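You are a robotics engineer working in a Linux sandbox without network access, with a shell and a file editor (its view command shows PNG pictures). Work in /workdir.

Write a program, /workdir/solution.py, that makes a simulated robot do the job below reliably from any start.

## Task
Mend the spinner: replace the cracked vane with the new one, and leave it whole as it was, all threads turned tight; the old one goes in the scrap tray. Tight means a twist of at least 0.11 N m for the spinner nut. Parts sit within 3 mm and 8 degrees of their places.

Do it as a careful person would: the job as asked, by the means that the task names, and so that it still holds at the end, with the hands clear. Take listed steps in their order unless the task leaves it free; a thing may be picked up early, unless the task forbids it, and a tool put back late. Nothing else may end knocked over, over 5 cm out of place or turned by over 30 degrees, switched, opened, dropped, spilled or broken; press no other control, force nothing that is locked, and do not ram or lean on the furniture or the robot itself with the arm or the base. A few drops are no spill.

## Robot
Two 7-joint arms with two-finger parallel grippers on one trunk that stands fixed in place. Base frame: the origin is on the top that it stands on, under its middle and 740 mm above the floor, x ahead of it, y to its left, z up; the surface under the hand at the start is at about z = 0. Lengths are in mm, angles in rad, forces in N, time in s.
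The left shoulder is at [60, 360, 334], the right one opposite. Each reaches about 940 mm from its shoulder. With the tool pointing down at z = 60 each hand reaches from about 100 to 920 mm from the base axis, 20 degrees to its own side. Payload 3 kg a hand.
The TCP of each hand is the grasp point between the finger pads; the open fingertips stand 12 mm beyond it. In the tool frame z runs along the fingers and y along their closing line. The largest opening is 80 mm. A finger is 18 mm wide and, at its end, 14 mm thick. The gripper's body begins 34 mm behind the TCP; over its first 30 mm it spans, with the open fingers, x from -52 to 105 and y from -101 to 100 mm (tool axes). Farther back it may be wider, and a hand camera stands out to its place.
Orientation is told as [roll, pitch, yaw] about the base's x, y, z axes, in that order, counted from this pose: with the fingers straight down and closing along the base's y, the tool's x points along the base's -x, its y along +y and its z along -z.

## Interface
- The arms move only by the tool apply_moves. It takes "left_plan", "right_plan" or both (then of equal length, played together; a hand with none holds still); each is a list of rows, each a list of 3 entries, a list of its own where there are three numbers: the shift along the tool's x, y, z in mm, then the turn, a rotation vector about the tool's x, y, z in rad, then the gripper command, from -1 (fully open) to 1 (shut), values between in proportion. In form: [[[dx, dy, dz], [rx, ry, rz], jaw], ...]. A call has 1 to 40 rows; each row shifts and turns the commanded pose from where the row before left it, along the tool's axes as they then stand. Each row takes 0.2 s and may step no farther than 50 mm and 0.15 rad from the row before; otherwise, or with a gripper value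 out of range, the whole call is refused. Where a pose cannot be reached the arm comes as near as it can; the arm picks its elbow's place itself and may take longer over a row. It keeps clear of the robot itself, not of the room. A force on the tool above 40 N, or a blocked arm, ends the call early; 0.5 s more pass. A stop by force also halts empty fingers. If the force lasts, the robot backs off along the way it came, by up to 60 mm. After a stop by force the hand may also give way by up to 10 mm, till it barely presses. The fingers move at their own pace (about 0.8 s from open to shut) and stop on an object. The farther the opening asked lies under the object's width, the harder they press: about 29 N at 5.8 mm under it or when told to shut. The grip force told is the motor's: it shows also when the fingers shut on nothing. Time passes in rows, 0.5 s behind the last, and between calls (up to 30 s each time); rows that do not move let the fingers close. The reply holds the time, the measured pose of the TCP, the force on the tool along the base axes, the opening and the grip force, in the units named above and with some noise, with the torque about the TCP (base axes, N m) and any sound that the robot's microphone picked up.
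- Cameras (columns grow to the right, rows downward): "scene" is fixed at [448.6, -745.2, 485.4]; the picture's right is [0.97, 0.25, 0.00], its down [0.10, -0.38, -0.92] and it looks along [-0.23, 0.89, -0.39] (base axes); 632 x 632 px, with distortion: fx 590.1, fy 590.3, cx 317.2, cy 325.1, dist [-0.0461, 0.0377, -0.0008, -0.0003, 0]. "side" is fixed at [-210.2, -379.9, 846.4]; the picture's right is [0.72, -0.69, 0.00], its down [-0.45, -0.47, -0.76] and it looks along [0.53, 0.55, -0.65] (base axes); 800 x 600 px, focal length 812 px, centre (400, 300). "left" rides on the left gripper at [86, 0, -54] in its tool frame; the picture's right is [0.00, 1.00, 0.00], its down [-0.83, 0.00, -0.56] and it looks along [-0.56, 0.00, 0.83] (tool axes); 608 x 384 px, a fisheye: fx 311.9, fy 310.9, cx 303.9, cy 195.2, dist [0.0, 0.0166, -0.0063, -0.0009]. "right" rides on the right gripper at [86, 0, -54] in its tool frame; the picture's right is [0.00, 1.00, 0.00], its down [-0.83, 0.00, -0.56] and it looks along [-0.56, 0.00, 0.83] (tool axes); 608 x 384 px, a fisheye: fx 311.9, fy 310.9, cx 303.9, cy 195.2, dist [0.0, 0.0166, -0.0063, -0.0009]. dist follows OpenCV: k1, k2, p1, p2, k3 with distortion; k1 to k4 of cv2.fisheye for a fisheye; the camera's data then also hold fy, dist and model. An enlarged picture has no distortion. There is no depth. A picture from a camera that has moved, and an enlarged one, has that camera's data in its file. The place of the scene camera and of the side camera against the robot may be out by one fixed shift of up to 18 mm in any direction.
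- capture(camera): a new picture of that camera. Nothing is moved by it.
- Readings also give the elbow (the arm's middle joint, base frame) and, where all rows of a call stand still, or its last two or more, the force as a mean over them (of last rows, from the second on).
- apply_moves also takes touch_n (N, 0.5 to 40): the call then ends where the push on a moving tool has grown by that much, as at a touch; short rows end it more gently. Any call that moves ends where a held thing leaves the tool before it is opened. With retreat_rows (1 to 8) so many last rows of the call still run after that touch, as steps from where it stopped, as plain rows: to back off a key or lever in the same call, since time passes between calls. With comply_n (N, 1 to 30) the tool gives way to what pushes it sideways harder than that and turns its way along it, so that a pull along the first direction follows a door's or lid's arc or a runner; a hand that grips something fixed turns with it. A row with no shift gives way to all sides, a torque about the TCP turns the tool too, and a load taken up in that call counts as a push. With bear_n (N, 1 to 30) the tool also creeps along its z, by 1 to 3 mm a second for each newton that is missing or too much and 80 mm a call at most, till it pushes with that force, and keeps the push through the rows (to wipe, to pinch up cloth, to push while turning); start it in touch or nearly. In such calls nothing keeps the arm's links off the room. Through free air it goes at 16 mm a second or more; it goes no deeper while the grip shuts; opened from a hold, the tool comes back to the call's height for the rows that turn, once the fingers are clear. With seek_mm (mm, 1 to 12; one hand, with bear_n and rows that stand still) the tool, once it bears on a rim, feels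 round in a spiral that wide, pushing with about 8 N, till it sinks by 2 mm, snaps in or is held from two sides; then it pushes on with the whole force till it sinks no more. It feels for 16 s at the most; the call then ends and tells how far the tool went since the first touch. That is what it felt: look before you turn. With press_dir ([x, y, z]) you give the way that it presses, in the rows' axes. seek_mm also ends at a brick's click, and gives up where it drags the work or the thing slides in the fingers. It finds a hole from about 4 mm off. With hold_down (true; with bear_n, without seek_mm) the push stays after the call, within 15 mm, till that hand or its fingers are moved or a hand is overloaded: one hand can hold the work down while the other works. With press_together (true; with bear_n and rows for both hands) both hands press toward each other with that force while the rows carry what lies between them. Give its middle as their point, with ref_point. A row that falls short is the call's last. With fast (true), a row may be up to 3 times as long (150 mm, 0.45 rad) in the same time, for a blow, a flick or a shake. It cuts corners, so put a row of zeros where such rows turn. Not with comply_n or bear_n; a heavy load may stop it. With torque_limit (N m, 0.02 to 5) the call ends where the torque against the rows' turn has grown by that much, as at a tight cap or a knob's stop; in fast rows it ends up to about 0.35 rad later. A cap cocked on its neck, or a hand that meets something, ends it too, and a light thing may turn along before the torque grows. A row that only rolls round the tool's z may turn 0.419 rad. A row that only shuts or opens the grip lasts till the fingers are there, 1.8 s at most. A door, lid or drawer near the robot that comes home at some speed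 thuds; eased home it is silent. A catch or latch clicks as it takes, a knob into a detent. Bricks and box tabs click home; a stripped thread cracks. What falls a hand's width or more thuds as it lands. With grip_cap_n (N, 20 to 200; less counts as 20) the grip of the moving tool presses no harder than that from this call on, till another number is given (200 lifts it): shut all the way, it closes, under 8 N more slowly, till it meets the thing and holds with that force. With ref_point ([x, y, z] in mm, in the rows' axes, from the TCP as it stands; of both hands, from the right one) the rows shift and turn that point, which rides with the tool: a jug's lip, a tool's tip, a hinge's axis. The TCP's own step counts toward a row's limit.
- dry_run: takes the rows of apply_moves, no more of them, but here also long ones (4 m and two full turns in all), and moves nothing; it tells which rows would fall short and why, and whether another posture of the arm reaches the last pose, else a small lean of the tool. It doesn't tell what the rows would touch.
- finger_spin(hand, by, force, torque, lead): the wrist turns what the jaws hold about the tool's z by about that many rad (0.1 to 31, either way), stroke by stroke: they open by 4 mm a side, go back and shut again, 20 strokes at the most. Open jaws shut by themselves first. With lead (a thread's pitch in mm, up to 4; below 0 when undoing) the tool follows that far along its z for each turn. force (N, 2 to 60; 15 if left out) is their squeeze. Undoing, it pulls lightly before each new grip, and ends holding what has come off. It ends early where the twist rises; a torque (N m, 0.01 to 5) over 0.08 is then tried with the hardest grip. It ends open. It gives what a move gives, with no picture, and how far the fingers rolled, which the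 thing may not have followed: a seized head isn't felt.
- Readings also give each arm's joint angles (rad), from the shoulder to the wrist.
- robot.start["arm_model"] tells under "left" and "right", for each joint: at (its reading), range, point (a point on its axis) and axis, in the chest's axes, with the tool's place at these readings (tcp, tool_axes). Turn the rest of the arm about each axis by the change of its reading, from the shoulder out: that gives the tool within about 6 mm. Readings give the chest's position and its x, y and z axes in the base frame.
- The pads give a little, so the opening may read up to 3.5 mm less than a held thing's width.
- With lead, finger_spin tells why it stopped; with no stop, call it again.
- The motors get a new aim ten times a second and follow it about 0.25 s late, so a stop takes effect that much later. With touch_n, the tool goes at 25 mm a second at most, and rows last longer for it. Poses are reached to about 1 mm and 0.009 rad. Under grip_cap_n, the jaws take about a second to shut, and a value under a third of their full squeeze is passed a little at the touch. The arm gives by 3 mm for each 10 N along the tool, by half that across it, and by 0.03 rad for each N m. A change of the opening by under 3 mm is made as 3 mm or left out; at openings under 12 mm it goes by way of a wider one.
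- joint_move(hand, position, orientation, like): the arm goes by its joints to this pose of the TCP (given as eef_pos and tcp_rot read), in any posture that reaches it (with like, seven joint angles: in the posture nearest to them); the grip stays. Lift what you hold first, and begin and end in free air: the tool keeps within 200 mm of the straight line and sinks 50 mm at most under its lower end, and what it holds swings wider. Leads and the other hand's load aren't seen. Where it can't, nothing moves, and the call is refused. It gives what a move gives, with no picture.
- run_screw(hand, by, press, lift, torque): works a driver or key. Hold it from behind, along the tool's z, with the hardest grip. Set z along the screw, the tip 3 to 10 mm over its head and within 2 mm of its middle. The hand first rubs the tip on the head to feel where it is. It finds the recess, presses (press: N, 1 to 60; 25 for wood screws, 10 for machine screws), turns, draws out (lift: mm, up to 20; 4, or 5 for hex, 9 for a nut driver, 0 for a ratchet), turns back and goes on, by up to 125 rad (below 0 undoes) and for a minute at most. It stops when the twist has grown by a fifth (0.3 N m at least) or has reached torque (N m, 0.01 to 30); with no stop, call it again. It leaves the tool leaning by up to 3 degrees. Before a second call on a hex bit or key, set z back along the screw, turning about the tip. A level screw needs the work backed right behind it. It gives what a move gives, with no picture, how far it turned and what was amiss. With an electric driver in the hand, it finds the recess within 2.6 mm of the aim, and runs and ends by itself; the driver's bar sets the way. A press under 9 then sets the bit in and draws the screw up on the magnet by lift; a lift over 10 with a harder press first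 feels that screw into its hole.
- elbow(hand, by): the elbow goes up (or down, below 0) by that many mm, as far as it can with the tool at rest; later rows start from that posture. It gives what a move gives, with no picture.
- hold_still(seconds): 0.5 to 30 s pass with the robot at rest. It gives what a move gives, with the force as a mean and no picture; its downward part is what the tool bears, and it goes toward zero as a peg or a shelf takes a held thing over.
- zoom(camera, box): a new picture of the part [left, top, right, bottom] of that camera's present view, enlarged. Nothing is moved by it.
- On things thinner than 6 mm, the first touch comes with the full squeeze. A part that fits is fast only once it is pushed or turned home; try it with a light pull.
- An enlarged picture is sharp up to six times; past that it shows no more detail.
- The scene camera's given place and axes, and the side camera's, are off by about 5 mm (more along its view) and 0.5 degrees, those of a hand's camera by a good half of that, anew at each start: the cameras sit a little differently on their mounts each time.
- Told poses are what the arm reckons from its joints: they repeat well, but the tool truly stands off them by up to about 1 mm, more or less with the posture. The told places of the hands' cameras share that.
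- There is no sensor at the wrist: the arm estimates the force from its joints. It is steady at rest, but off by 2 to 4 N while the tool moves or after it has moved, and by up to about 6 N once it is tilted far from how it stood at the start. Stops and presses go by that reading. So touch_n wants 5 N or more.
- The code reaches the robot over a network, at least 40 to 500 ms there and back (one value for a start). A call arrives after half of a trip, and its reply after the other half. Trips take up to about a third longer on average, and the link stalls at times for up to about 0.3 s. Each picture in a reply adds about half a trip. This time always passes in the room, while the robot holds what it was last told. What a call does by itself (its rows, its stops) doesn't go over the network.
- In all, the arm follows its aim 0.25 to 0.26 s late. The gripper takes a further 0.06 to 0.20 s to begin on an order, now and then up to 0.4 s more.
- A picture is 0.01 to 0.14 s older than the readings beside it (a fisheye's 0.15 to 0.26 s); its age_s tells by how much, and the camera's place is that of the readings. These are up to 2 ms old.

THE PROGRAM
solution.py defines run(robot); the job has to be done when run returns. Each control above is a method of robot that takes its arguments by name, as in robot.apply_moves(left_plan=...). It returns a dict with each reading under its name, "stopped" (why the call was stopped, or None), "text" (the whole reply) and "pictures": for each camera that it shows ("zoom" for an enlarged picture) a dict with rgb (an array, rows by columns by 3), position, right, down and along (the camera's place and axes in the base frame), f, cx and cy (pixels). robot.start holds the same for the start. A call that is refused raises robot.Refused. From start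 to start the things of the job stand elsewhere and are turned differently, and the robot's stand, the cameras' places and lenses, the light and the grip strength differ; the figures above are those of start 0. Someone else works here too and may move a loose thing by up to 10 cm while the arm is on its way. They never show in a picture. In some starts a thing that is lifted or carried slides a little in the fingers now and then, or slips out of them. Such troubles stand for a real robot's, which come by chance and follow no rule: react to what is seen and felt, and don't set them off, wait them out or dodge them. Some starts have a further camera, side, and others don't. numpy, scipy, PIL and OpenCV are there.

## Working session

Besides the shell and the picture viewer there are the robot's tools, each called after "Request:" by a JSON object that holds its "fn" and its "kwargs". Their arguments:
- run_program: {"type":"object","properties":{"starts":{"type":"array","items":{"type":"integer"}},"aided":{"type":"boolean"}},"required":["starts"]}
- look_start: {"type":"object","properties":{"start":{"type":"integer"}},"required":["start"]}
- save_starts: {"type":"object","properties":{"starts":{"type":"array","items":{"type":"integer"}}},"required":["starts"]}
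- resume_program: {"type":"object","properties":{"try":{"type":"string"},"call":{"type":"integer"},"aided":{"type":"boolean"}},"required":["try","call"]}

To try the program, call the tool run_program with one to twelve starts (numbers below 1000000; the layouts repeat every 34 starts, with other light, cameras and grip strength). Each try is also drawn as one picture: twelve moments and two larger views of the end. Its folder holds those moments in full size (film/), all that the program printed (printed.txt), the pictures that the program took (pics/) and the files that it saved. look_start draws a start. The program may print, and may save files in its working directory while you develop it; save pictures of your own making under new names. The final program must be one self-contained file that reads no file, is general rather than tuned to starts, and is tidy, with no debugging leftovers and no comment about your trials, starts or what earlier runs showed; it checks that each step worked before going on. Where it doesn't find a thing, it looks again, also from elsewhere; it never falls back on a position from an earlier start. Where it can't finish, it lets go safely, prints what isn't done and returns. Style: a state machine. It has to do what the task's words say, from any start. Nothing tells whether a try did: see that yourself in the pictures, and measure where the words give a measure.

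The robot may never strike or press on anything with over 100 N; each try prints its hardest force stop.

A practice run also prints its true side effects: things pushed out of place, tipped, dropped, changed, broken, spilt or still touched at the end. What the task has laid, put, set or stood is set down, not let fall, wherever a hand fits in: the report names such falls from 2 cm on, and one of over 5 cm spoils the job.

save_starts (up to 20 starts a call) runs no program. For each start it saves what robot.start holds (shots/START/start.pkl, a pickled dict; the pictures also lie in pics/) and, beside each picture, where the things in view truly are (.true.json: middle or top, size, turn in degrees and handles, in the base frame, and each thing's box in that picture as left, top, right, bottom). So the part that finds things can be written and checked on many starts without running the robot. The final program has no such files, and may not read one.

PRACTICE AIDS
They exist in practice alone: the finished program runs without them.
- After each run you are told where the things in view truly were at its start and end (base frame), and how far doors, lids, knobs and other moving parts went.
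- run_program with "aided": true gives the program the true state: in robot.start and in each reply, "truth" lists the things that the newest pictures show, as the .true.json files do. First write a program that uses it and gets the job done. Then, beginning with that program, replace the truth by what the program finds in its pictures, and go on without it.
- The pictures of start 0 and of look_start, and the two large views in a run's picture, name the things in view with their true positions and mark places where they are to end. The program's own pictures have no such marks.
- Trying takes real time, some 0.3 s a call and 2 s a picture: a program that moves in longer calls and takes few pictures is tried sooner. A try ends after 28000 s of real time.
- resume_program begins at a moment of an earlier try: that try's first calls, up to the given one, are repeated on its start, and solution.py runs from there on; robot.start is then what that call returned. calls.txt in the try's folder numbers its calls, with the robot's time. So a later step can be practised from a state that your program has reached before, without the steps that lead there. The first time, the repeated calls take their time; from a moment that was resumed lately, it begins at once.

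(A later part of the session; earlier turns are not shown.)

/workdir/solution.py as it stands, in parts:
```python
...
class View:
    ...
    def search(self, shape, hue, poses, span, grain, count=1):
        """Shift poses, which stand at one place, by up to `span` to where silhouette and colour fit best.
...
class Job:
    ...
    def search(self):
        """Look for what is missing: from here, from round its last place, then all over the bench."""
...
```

View /workdir/runs/030_start173/film.png

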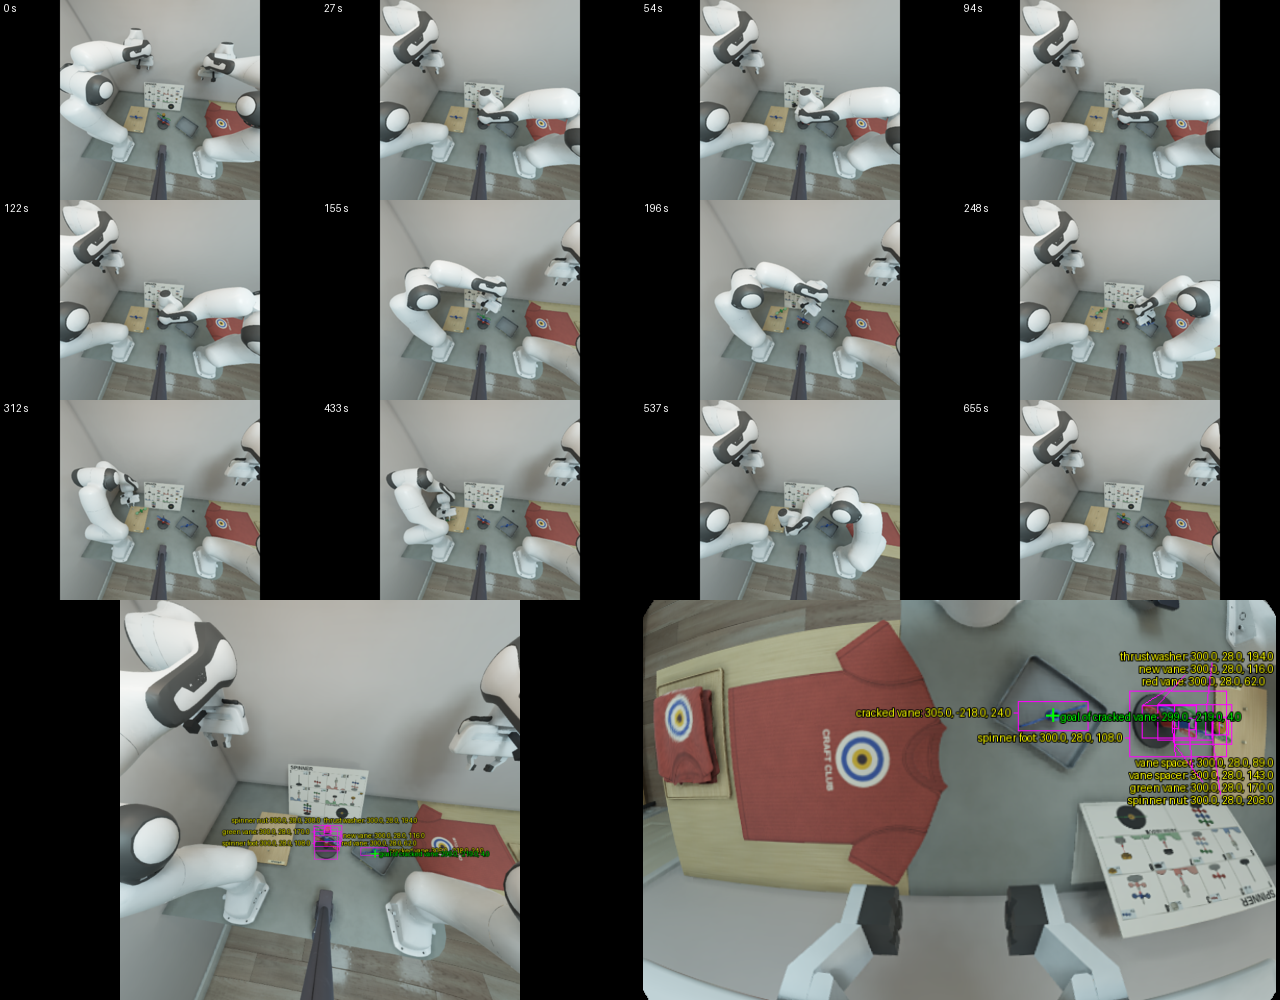

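```bash
cd /workdir && ls runs/030_start173 runs/030_start173/film; ls runs/030_start173/pics | tail -6; tail -5 runs/030_start173/calls.txt | cut -c1-200
```

```text
runs/030_start173:
calls.txt
film
film.png
pics
printed.txt
solution.py

runs/030_start173/film:
00_0s.png
01_27s.png
02_54s.png
03_94s.png
04_122s.png
05_155s.png
06_196s.png
07_248s.png
08_312s.png
09_433s.png
10_537s.png
11_655s.png
349_zoom.json
349_zoom.png
352_right.json
352_right.png
354_zoom.json
354_zoom.png
305 639.5 s capture
306 649.4 s apply_moves
307 649.7 s zoom
308 652.7 s apply_moves
309 654.9 s joint_move
```

Request:
{"fn": "run_program", "kwargs": {"starts": [24,25,26,27,28,29,30,31,32,33]}}

```text
start 24: the program ran to its end; ended at 540 s after 260 calls; force stops 0; side effects: none; picture: runs/031_start24/film.png
truly, at the start (base frame, mm): spinner foot middle [191.0, 98.0, 108.0], turned -122.0 degrees; red vane middle [191.0, 98.0, 62.0], turned -122.0 degrees; vane spacer middle [191.0, 98.0, 89.0], turned -122.0 degrees; new vane middle [296.0, 390.0, 29.0], turned -89.0 degrees; vane spacer middle [191.0, 98.0, 143.0], turned -122.0 degrees; green vane middle [191.0, 98.0, 170.0], turned -122.0 degrees; thrust washer middle [191.0, 98.0, 194.0], turned -122.0 degrees; spinner nut middle [191.0, 98.0, 208.0], turned -122.0 degrees; cracked vane middle [191.0, 98.0, 116.0], turned -122.0 degrees; scrap top [317.0, -129.0, 4.0], turned -92.0 degrees; spinner leaflet middle [546.0, 128.0, 133.0], turned -89.0 degrees; vane board middle [296.0, 391.0, 12.0], turned -89.0 degrees
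truly, at the end (base frame, mm): spinner foot middle [191.0, 98.0, 108.0], turned -122.0 degrees; red vane middle [191.0, 98.0, 62.0], turned -122.0 degrees; vane spacer middle [191.0, 98.0, 89.0], turned -122.0 degrees; new vane middle [192.0, 98.0, 116.0], turned -122.0 degrees; vane spacer middle [192.0, 98.0, 143.0], turned -122.0 degrees; green vane middle [191.0, 98.0, 170.0], turned -121.0 degrees; thrust washer middle [191.0, 98.0, 194.0], turned -122.0 degrees; spinner nut middle [191.0, 98.0, 208.0], turned -55.0 degrees; cracked vane middle [322.0, -130.0, 24.0], turned -130.0 degrees; scrap top [317.0, -129.0, 4.0], turned -92.0 degrees
The spinner is mended.

start 25: the program ran to its end; ended at 551 s after 272 calls; force stops 0; side effects: none; picture: runs/031_start25/film.png
truly, at the start (base frame, mm): spinner foot middle [238.0, 91.0, 108.0], turned -93.0 degrees; red vane middle [238.0, 91.0, 62.0], turned -93.0 degrees; vane spacer middle [238.0, 91.0, 89.0], turned -93.0 degrees; new vane middle [338.0, 323.0, 29.0], turned -93.0 degrees; vane spacer middle [238.0, 91.0, 143.0], turned -93.0 degrees; green vane middle [238.0, 91.0, 170.0], turned -93.0 degrees; thrust washer middle [238.0, 91.0, 194.0], turned -93.0 degrees; spinner nut middle [238.0, 91.0, 208.0], turned -93.0 degrees; cracked vane middle [238.0, 91.0, 116.0], turned -93.0 degrees; scrap top [329.0, -184.0, 4.0], turned -86.0 degrees; spinner leaflet middle [567.0, 42.0, 133.0], turned -94.0 degrees; vane board middle [338.0, 323.0, 12.0], turned -94.0 degrees
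truly, at the end (base frame, mm): spinner foot middle [238.0, 92.0, 108.0], turned -99.0 degrees; red vane middle [238.0, 92.0, 62.0], turned -99.0 degrees; vane spacer middle [238.0, 92.0, 89.0], turned -99.0 degrees; new vane middle [239.0, 92.0, 116.0], turned -99.0 degrees; vane spacer middle [239.0, 91.0, 143.0], turned -92.0 degrees; green vane middle [238.0, 91.0, 170.0], turned -99.0 degrees; thrust washer middle [239.0, 91.0, 194.0], turned -113.0 degrees; spinner nut middle [238.0, 92.0, 208.0], turned 83.0 degrees; cracked vane middle [331.0, -181.0, 24.0], turned -49.0 degrees; scrap top [329.0, -184.0, 4.0], turned -86.0 degrees
The spinner is mended.

start 26: the program ran to its end; ended at 547 s after 276 calls; force stops 0; side effects: none; picture: runs/031_start26/film.png
truly, at the start (base frame, mm): spinner foot middle [250.0, 22.0, 108.0], turned -63.0 degrees; red vane middle [250.0, 22.0, 62.0], turned -63.0 degrees; vane spacer middle [250.0, 22.0, 89.0], turned -63.0 degrees; new vane middle [332.0, 355.0, 29.0], turned -95.0 degrees; vane spacer middle [250.0, 22.0, 143.0], turned -63.0 degrees; green vane middle [250.0, 22.0, 170.0], turned -63.0 degrees; thrust washer middle [250.0, 22.0, 194.0], turned -63.0 degrees; spinner nut middle [250.0, 22.0, 208.0], turned -63.0 degrees; cracked vane middle [250.0, 22.0, 116.0], turned -63.0 degrees; scrap top [309.0, -197.0, 4.0], turned -86.0 degrees; spinner leaflet middle [552.0, 67.0, 133.0], turned -96.0 degrees; scrap tray middle [309.0, -197.0, 15.0], turned -86.0 degrees
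truly, at the end (base frame, mm): spinner foot middle [251.0, 23.0, 108.0], turned -59.0 degrees; red vane middle [251.0, 23.0, 62.0], turned -59.0 degrees; vane spacer middle [251.0, 23.0, 89.0], turned -59.0 degrees; new vane middle [252.0, 23.0, 116.0], turned -59.0 degrees; vane spacer middle [252.0, 23.0, 143.0], turned -107.0 degrees; green vane middle [252.0, 23.0, 170.0], turned -60.0 degrees; thrust washer middle [252.0, 23.0, 194.0], turned -1.0 degrees; spinner nut middle [251.0, 23.0, 208.0], turned 0.0 degrees; cracked vane middle [314.0, -194.0, 24.0], turned -40.0 degrees; scrap top [309.0, -197.0, 4.0], turned -86.0 degrees
grasp: the fingers did not close on the spacer
The spinner is mended.

start 27: the program ran to its end; ended at 536 s after 299 calls; force stops 0; side effects: none; picture: runs/031_start27/film.png
truly, at the start (base frame, mm): spinner foot middle [245.0, 22.0, 108.0], turned -111.0 degrees; red vane middle [245.0, 22.0, 62.0], turned -111.0 degrees; vane spacer middle [245.0, 22.0, 89.0], turned -111.0 degrees; new vane middle [324.0, 354.0, 29.0], turned -91.0 degrees; vane spacer middle [245.0, 22.0, 143.0], turned -111.0 degrees; green vane middle [245.0, 22.0, 170.0], turned -111.0 degrees; thrust washer middle [245.0, 22.0, 194.0], turned -111.0 degrees; spinner nut middle [245.0, 22.0, 208.0], turned -111.0 degrees; cracked vane middle [245.0, 22.0, 116.0], turned -111.0 degrees; scrap top [311.0, -187.0, 4.0], turned -71.0 degrees; spinner leaflet middle [563.0, 82.0, 133.0], turned -92.0 degrees
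truly, at the end (base frame, mm): spinner foot middle [245.0, 23.0, 108.0], turned -110.0 degrees; red vane middle [244.0, 23.0, 62.0], turned -111.0 degrees; vane spacer middle [244.0, 23.0, 89.0], turned -111.0 degrees; new vane middle [245.0, 22.0, 116.0], turned -111.0 degrees; vane spacer middle [244.0, 23.0, 143.0], turned -111.0 degrees; green vane middle [245.0, 23.0, 170.0], turned -111.0 degrees; thrust washer middle [245.0, 23.0, 194.0], turned -110.0 degrees; spinner nut middle [245.0, 23.0, 208.0], turned -28.0 degrees; cracked vane middle [315.0, -187.0, 24.0], turned -116.0 degrees; scrap top [311.0, -187.0, 4.0], turned -71.0 degrees
The spinner is mended.

start 28: the program ran to its end; ended at 496 s after 274 calls; force stops 0; side effects: none; picture: runs/031_start28/film.png
truly, at the start (base frame, mm): spinner foot middle [195.0, -45.0, 108.0], turned -46.0 degrees; red vane middle [195.0, -45.0, 62.0], turned -46.0 degrees; vane spacer middle [195.0, -45.0, 89.0], turned -46.0 degrees; new vane middle [296.0, 278.0, 29.0], turned -87.0 degrees; vane spacer middle [195.0, -45.0, 143.0], turned -46.0 degrees; green vane middle [195.0, -45.0, 170.0], turned -46.0 degrees; thrust washer middle [195.0, -45.0, 194.0], turned -46.0 degrees; spinner nut middle [195.0, -45.0, 208.0], turned -46.0 degrees; cracked vane middle [195.0, -45.0, 116.0], turned -46.0 degrees; scrap top [337.0, -257.0, 4.0], turned -91.0 degrees; spinner leaflet middle [556.0, 26.0, 133.0], turned -87.0 degrees; scrap tray middle [337.0, -257.0, 15.0], turned -91.0 degrees
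truly, at the end (base frame, mm): spinner foot middle [195.0, -44.0, 108.0], turned -47.0 degrees; red vane middle [195.0, -44.0, 62.0], turned -47.0 degrees; vane spacer middle [195.0, -44.0, 89.0], turned -47.0 degrees; new vane middle [195.0, -44.0, 116.0], turned -47.0 degrees; vane spacer middle [194.0, -44.0, 143.0], turned -48.0 degrees; green vane middle [195.0, -44.0, 170.0], turned -45.0 degrees; thrust washer middle [195.0, -44.0, 194.0], turned -23.0 degrees; spinner nut middle [195.0, -44.0, 208.0], turned -10.0 degrees; cracked vane middle [339.0, -261.0, 24.0], turned -55.0 degrees; scrap top [337.0, -257.0, 4.0], turned -91.0 degrees
set_down: the washer slipped out of the fingers
set_down: the spacer slipped out of the fingers
The spinner is mended.

start 29: the program ran to its end; ended at 574 s after 268 calls; force stops 0; side effects: none; picture: runs/031_start29/film.png
truly, at the start (base frame, mm): spinner foot middle [336.0, 66.0, 108.0], turned -81.0 degrees; red vane middle [336.0, 66.0, 62.0], turned -81.0 degrees; vane spacer middle [336.0, 66.0, 89.0], turned -81.0 degrees; new vane middle [292.0, 313.0, 29.0], turned -85.0 degrees; vane spacer middle [336.0, 66.0, 143.0], turned -81.0 degrees; green vane middle [336.0, 66.0, 170.0], turned -81.0 degrees; thrust washer middle [336.0, 66.0, 194.0], turned -81.0 degrees; spinner nut middle [336.0, 66.0, 208.0], turned -81.0 degrees; cracked vane middle [336.0, 66.0, 116.0], turned -81.0 degrees; scrap top [335.0, -204.0, 4.0], turned -97.0 degrees; spinner leaflet middle [561.0, 71.0, 133.0], turned -85.0 degrees; scrap tray middle [335.0, -204.0, 15.0], turned -97.0 degrees
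truly, at the end (base frame, mm): spinner foot middle [336.0, 66.0, 108.0], turned -84.0 degrees; red vane middle [336.0, 66.0, 62.0], turned -84.0 degrees; vane spacer middle [336.0, 66.0, 89.0], turned -84.0 degrees; new vane middle [336.0, 66.0, 116.0], turned -84.0 degrees; vane spacer middle [336.0, 66.0, 143.0], turned -84.0 degrees; green vane middle [337.0, 66.0, 170.0], turned -85.0 degrees; thrust washer middle [336.0, 66.0, 194.0], turned -73.0 degrees; spinner nut middle [336.0, 66.0, 208.0], turned 4.0 degrees; cracked vane middle [341.0, -202.0, 24.0], turned -50.0 degrees; scrap top [335.0, -204.0, 4.0], turned -97.0 degrees
The spinner is mended.

start 30: the program ran to its end; ended at 492 s after 262 calls; force stops 0; side effects: none; picture: runs/031_start30/film.png
truly, at the start (base frame, mm): spinner foot middle [243.0, 121.0, 108.0], turned -71.0 degrees; red vane middle [243.0, 121.0, 62.0], turned -71.0 degrees; vane spacer middle [243.0, 121.0, 89.0], turned -71.0 degrees; new vane middle [336.0, 339.0, 29.0], turned -94.0 degrees; vane spacer middle [243.0, 121.0, 143.0], turned -71.0 degrees; green vane middle [243.0, 121.0, 170.0], turned -71.0 degrees; thrust washer middle [243.0, 121.0, 194.0], turned -71.0 degrees; spinner nut middle [243.0, 121.0, 208.0], turned -71.0 degrees; cracked vane middle [243.0, 121.0, 116.0], turned -71.0 degrees; scrap top [325.0, -165.0, 4.0], turned -79.0 degrees; spinner leaflet middle [563.0, 57.0, 133.0], turned -94.0 degrees
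truly, at the end (base frame, mm): spinner foot middle [243.0, 121.0, 108.0], turned -72.0 degrees; red vane middle [243.0, 121.0, 62.0], turned -72.0 degrees; vane spacer middle [243.0, 121.0, 89.0], turned -72.0 degrees; new vane middle [243.0, 121.0, 116.0], turned -72.0 degrees; vane spacer middle [243.0, 122.0, 143.0], turned -73.0 degrees; green vane middle [243.0, 121.0, 170.0], turned -72.0 degrees; thrust washer middle [243.0, 121.0, 194.0], turned -72.0 degrees; spinner nut middle [243.0, 121.0, 208.0], turned 0.0 degrees; cracked vane middle [327.0, -162.0, 24.0], turned -40.0 degrees; scrap top [325.0, -165.0, 4.0], turned -79.0 degrees
The spinner is mended.

start 31: the program ran to its end; ended at 548 s after 272 calls; force stops 0; side effects: none; picture: runs/031_start31/film.png
truly, at the start (base frame, mm): spinner foot middle [220.0, 79.0, 108.0], turned -135.0 degrees; red vane middle [220.0, 79.0, 62.0], turned -135.0 degrees; vane spacer middle [220.0, 79.0, 89.0], turned -135.0 degrees; new vane middle [304.0, 352.0, 29.0], turned -87.0 degrees; vane spacer middle [220.0, 79.0, 143.0], turned -135.0 degrees; green vane middle [220.0, 79.0, 170.0], turned -135.0 degrees; thrust washer middle [220.0, 79.0, 194.0], turned -135.0 degrees; spinner nut middle [220.0, 79.0, 208.0], turned -135.0 degrees; cracked vane middle [220.0, 79.0, 116.0], turned -135.0 degrees; scrap top [324.0, -201.0, 4.0], turned -71.0 degrees; spinner leaflet middle [562.0, 97.0, 133.0], turned -87.0 degrees
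truly, at the end (base frame, mm): spinner foot middle [220.0, 81.0, 108.0], turned -149.0 degrees; red vane middle [220.0, 81.0, 62.0], turned -147.0 degrees; vane spacer middle [220.0, 81.0, 89.0], turned -147.0 degrees; new vane middle [220.0, 81.0, 116.0], turned -148.0 degrees; vane spacer middle [220.0, 80.0, 143.0], turned -159.0 degrees; green vane middle [220.0, 81.0, 170.0], turned -148.0 degrees; thrust washer middle [220.0, 81.0, 194.0], turned 172.0 degrees; spinner nut middle [220.0, 81.0, 208.0], turned -75.0 degrees; cracked vane middle [324.0, -202.0, 24.0], turned 151.0 degrees; scrap top [324.0, -201.0, 4.0], turned -71.0 degrees
The spinner is mended.

start 32: the program ran to its end; ended at 578 s after 290 calls; force stops 0; side effects: none; picture: runs/031_start32/film.png
truly, at the start (base frame, mm): spinner foot middle [273.0, 29.0, 108.0], turned -60.0 degrees; red vane middle [273.0, 29.0, 62.0], turned -60.0 degrees; vane spacer middle [273.0, 29.0, 89.0], turned -60.0 degrees; new vane middle [322.0, 337.0, 29.0], turned -91.0 degrees; vane spacer middle [273.0, 29.0, 143.0], turned -60.0 degrees; green vane middle [273.0, 29.0, 170.0], turned -60.0 degrees; thrust washer middle [273.0, 29.0, 194.0], turned -60.0 degrees; spinner nut middle [273.0, 29.0, 208.0], turned -60.0 degrees; cracked vane middle [273.0, 29.0, 116.0], turned -60.0 degrees; scrap top [331.0, -201.0, 4.0], turned -127.0 degrees; spinner leaflet middle [564.0, 67.0, 133.0], turned -91.0 degrees; vane board middle [322.0, 337.0, 12.0], turned -91.0 degrees
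truly, at the end (base frame, mm): spinner foot middle [272.0, 29.0, 108.0], turned -60.0 degrees; red vane middle [272.0, 29.0, 62.0], turned -60.0 degrees; vane spacer middle [272.0, 29.0, 89.0], turned -60.0 degrees; new vane middle [272.0, 29.0, 116.0], turned -60.0 degrees; vane spacer middle [272.0, 29.0, 143.0], turned -49.0 degrees; green vane middle [272.0, 29.0, 170.0], turned -60.0 degrees; thrust washer middle [272.0, 29.0, 194.0], turned 48.0 degrees; spinner nut middle [272.0, 29.0, 208.0], turned 1.0 degrees; cracked vane middle [335.0, -201.0, 24.0], turned -90.0 degrees; scrap top [331.0, -201.0, 4.0], turned -127.0 degrees
lift: the nut slipped out of the fingers
The spinner is mended.

start 33: the program ran to its end; ended at 584 s after 272 calls; force stops 0; side effects: none; picture: runs/031_start33/film.png
truly, at the start (base frame, mm): spinner foot middle [253.0, -26.0, 108.0], turned -102.0 degrees; red vane middle [253.0, -26.0, 62.0], turned -102.0 degrees; vane spacer middle [253.0, -26.0, 89.0], turned -102.0 degrees; new vane middle [288.0, 297.0, 29.0], turned -93.0 degrees; vane spacer middle [253.0, -26.0, 143.0], turned -102.0 degrees; green vane middle [253.0, -26.0, 170.0], turned -102.0 degrees; thrust washer middle [253.0, -26.0, 194.0], turned -102.0 degrees; spinner nut middle [253.0, -26.0, 208.0], turned -102.0 degrees; cracked vane middle [253.0, -26.0, 116.0], turned -102.0 degrees; scrap top [273.0, -243.0, 4.0], turned -83.0 degrees; spinner leaflet middle [517.0, 17.0, 133.0], turned -94.0 degrees
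truly, at the end (base frame, mm): spinner foot middle [253.0, -28.0, 108.0], turned -102.0 degrees; red vane middle [253.0, -28.0, 62.0], turned -102.0 degrees; vane spacer middle [253.0, -28.0, 89.0], turned -102.0 degrees; new vane middle [253.0, -28.0, 116.0], turned -102.0 degrees; vane spacer middle [253.0, -28.0, 143.0], turned -103.0 degrees; green vane middle [253.0, -28.0, 170.0], turned -103.0 degrees; thrust washer middle [253.0, -28.0, 194.0], turned -113.0 degrees; spinner nut middle [253.0, -28.0, 208.0], turned -61.0 degrees; cracked vane middle [277.0, -247.0, 24.0], turned -90.0 degrees; scrap top [273.0, -243.0, 4.0], turned -83.0 degrees
The spinner is mended.
```

```bash
cd /workdir && python3 - <<'EOF'
import glob,cv2,numpy as np,re
tiles=[]
for s in range(24,34):
    d=f'runs/031_start{s}/pics/'
    key=lambda f:int(re.search(r'/(\d+)_',f[len(d)-1:]).group(1))
    a=sorted(glob.glob(d+'*_right.png'),key=key)[-1]; z=sorted(glob.glob(d+'*_zoom.png'),key=key)[-1]
    A=cv2.resize(cv2.imread(a)[40:340,154:454],(256,256)); Z=cv2.resize(cv2.imread(z),(256,256))
    cv2.putText(A,str(s),(5,22),0,0.8,(0,255,255),2); tiles.append(np.vstack([A,Z]))
cv2.imwrite('my/s2.png',np.vstack([np.hstack(tiles[:5]),np.hstack(tiles[5:])]))
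EOF
for s in 26 28 32; do echo "-- $s"; cat runs/031_start$s/printed.txt; done; for s in $(seq 24 33); do echo -n "$s:$(grep -c finger_spin runs/031_start$s/calls.txt) "; done; echo; cmp solution.py runs/031_start33/solution.py && echo same; ls runs/031_start26/pics | grep png | tr '\n' ' '
```

```text
-- 26
grasp: the fingers did not close on the spacer
The spinner is mended.
-- 28
set_down: the washer slipped out of the fingers
set_down: the spacer slipped out of the fingers
The spinner is mended.
-- 32
lift: the nut slipped out of the fingers
The spinner is mended.
24:2 25:2 26:2 27:2 28:2 29:2 30:2 31:3 32:2 33:2 
same
000_left.png 000_right.png 000_scene.png 000_side.png 001_left.png 002_right.png 006_right.png 008_right.png 009_right.png 010_zoom.png 016_right.png 017_zoom.png 041_zoom.png 048_zoom.png 054_zoom.png 059_right.png 060_zoom.png 071_zoom.png 077_zoom.png 082_right.png 083_zoom.png 091_zoom.png 097_zoom.png 104_left.png 105_zoom.png 115_zoom.png 120_zoom.png 127_right.png 128_zoom.png 137_right.png 140_zoom.png 145_zoom.png 152_zoom.png 157_zoom.png 164_left.png 165_zoom.png 166_zoom.png 175_left.png 179_zoom.png 184_zoom.png 189_left.png 190_zoom.png 191_zoom.png 192_zoom.png 193_zoom.png 194_zoom.png 201_zoom.png 206_zoom.png 212_right.png 213_zoom.png 215_zoom.png 225_zoom.png 229_zoom.png 235_right.png 236_zoom.png 237_zoom.png 246_right.png 250_zoom.png 253_zoom.png 260_right.png 261_zoom.png 262_zoom.png 272_zoom.png 276_zoom.png 282_right.png 283_zoom.png 284_zoom.png 312_zoom.png 315_right.png 317_zoom.png 
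```

View /workdir/my/s2.png

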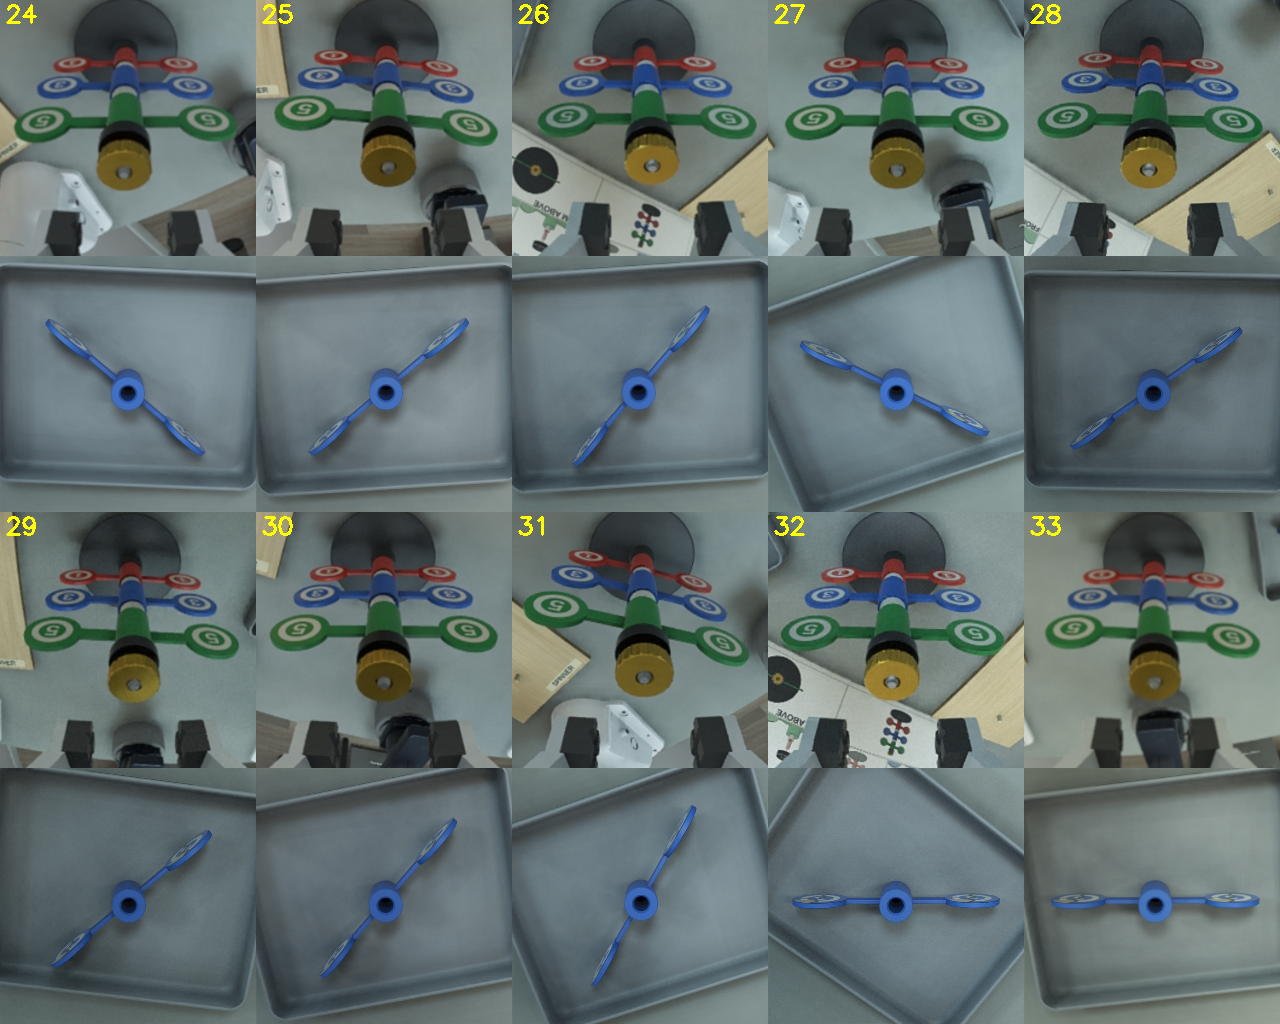

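```bash
cd /workdir && python3 - <<'EOF'
import cv2,numpy as np
d='runs/031_start26/pics/'
T=[]
for n in ['179_zoom','184_zoom','189_left','190_zoom']:
    im=cv2.imread(d+n+'.png'); im=cv2.resize(im,(int(im.shape[1]*260/im.shape[0]),260)); cv2.putText(im,n,(5,20),0,0.6,(0,255,255),2); T.append(im)
cv2.imwrite('my/s3.png',np.hstack(T))
EOF
```

```text
(no output)
```

View /workdir/my/s3.png

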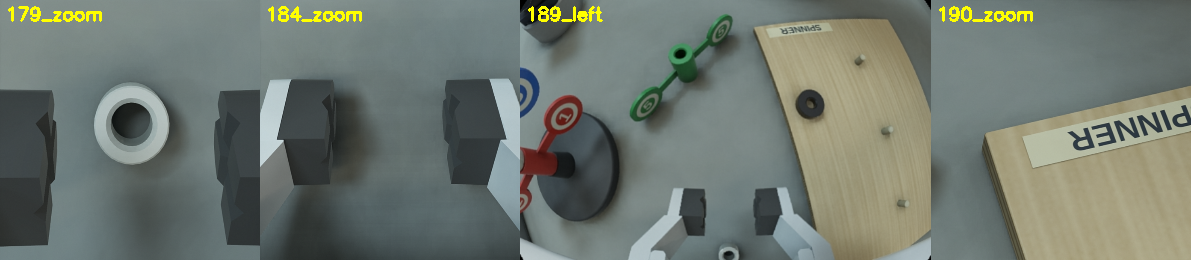

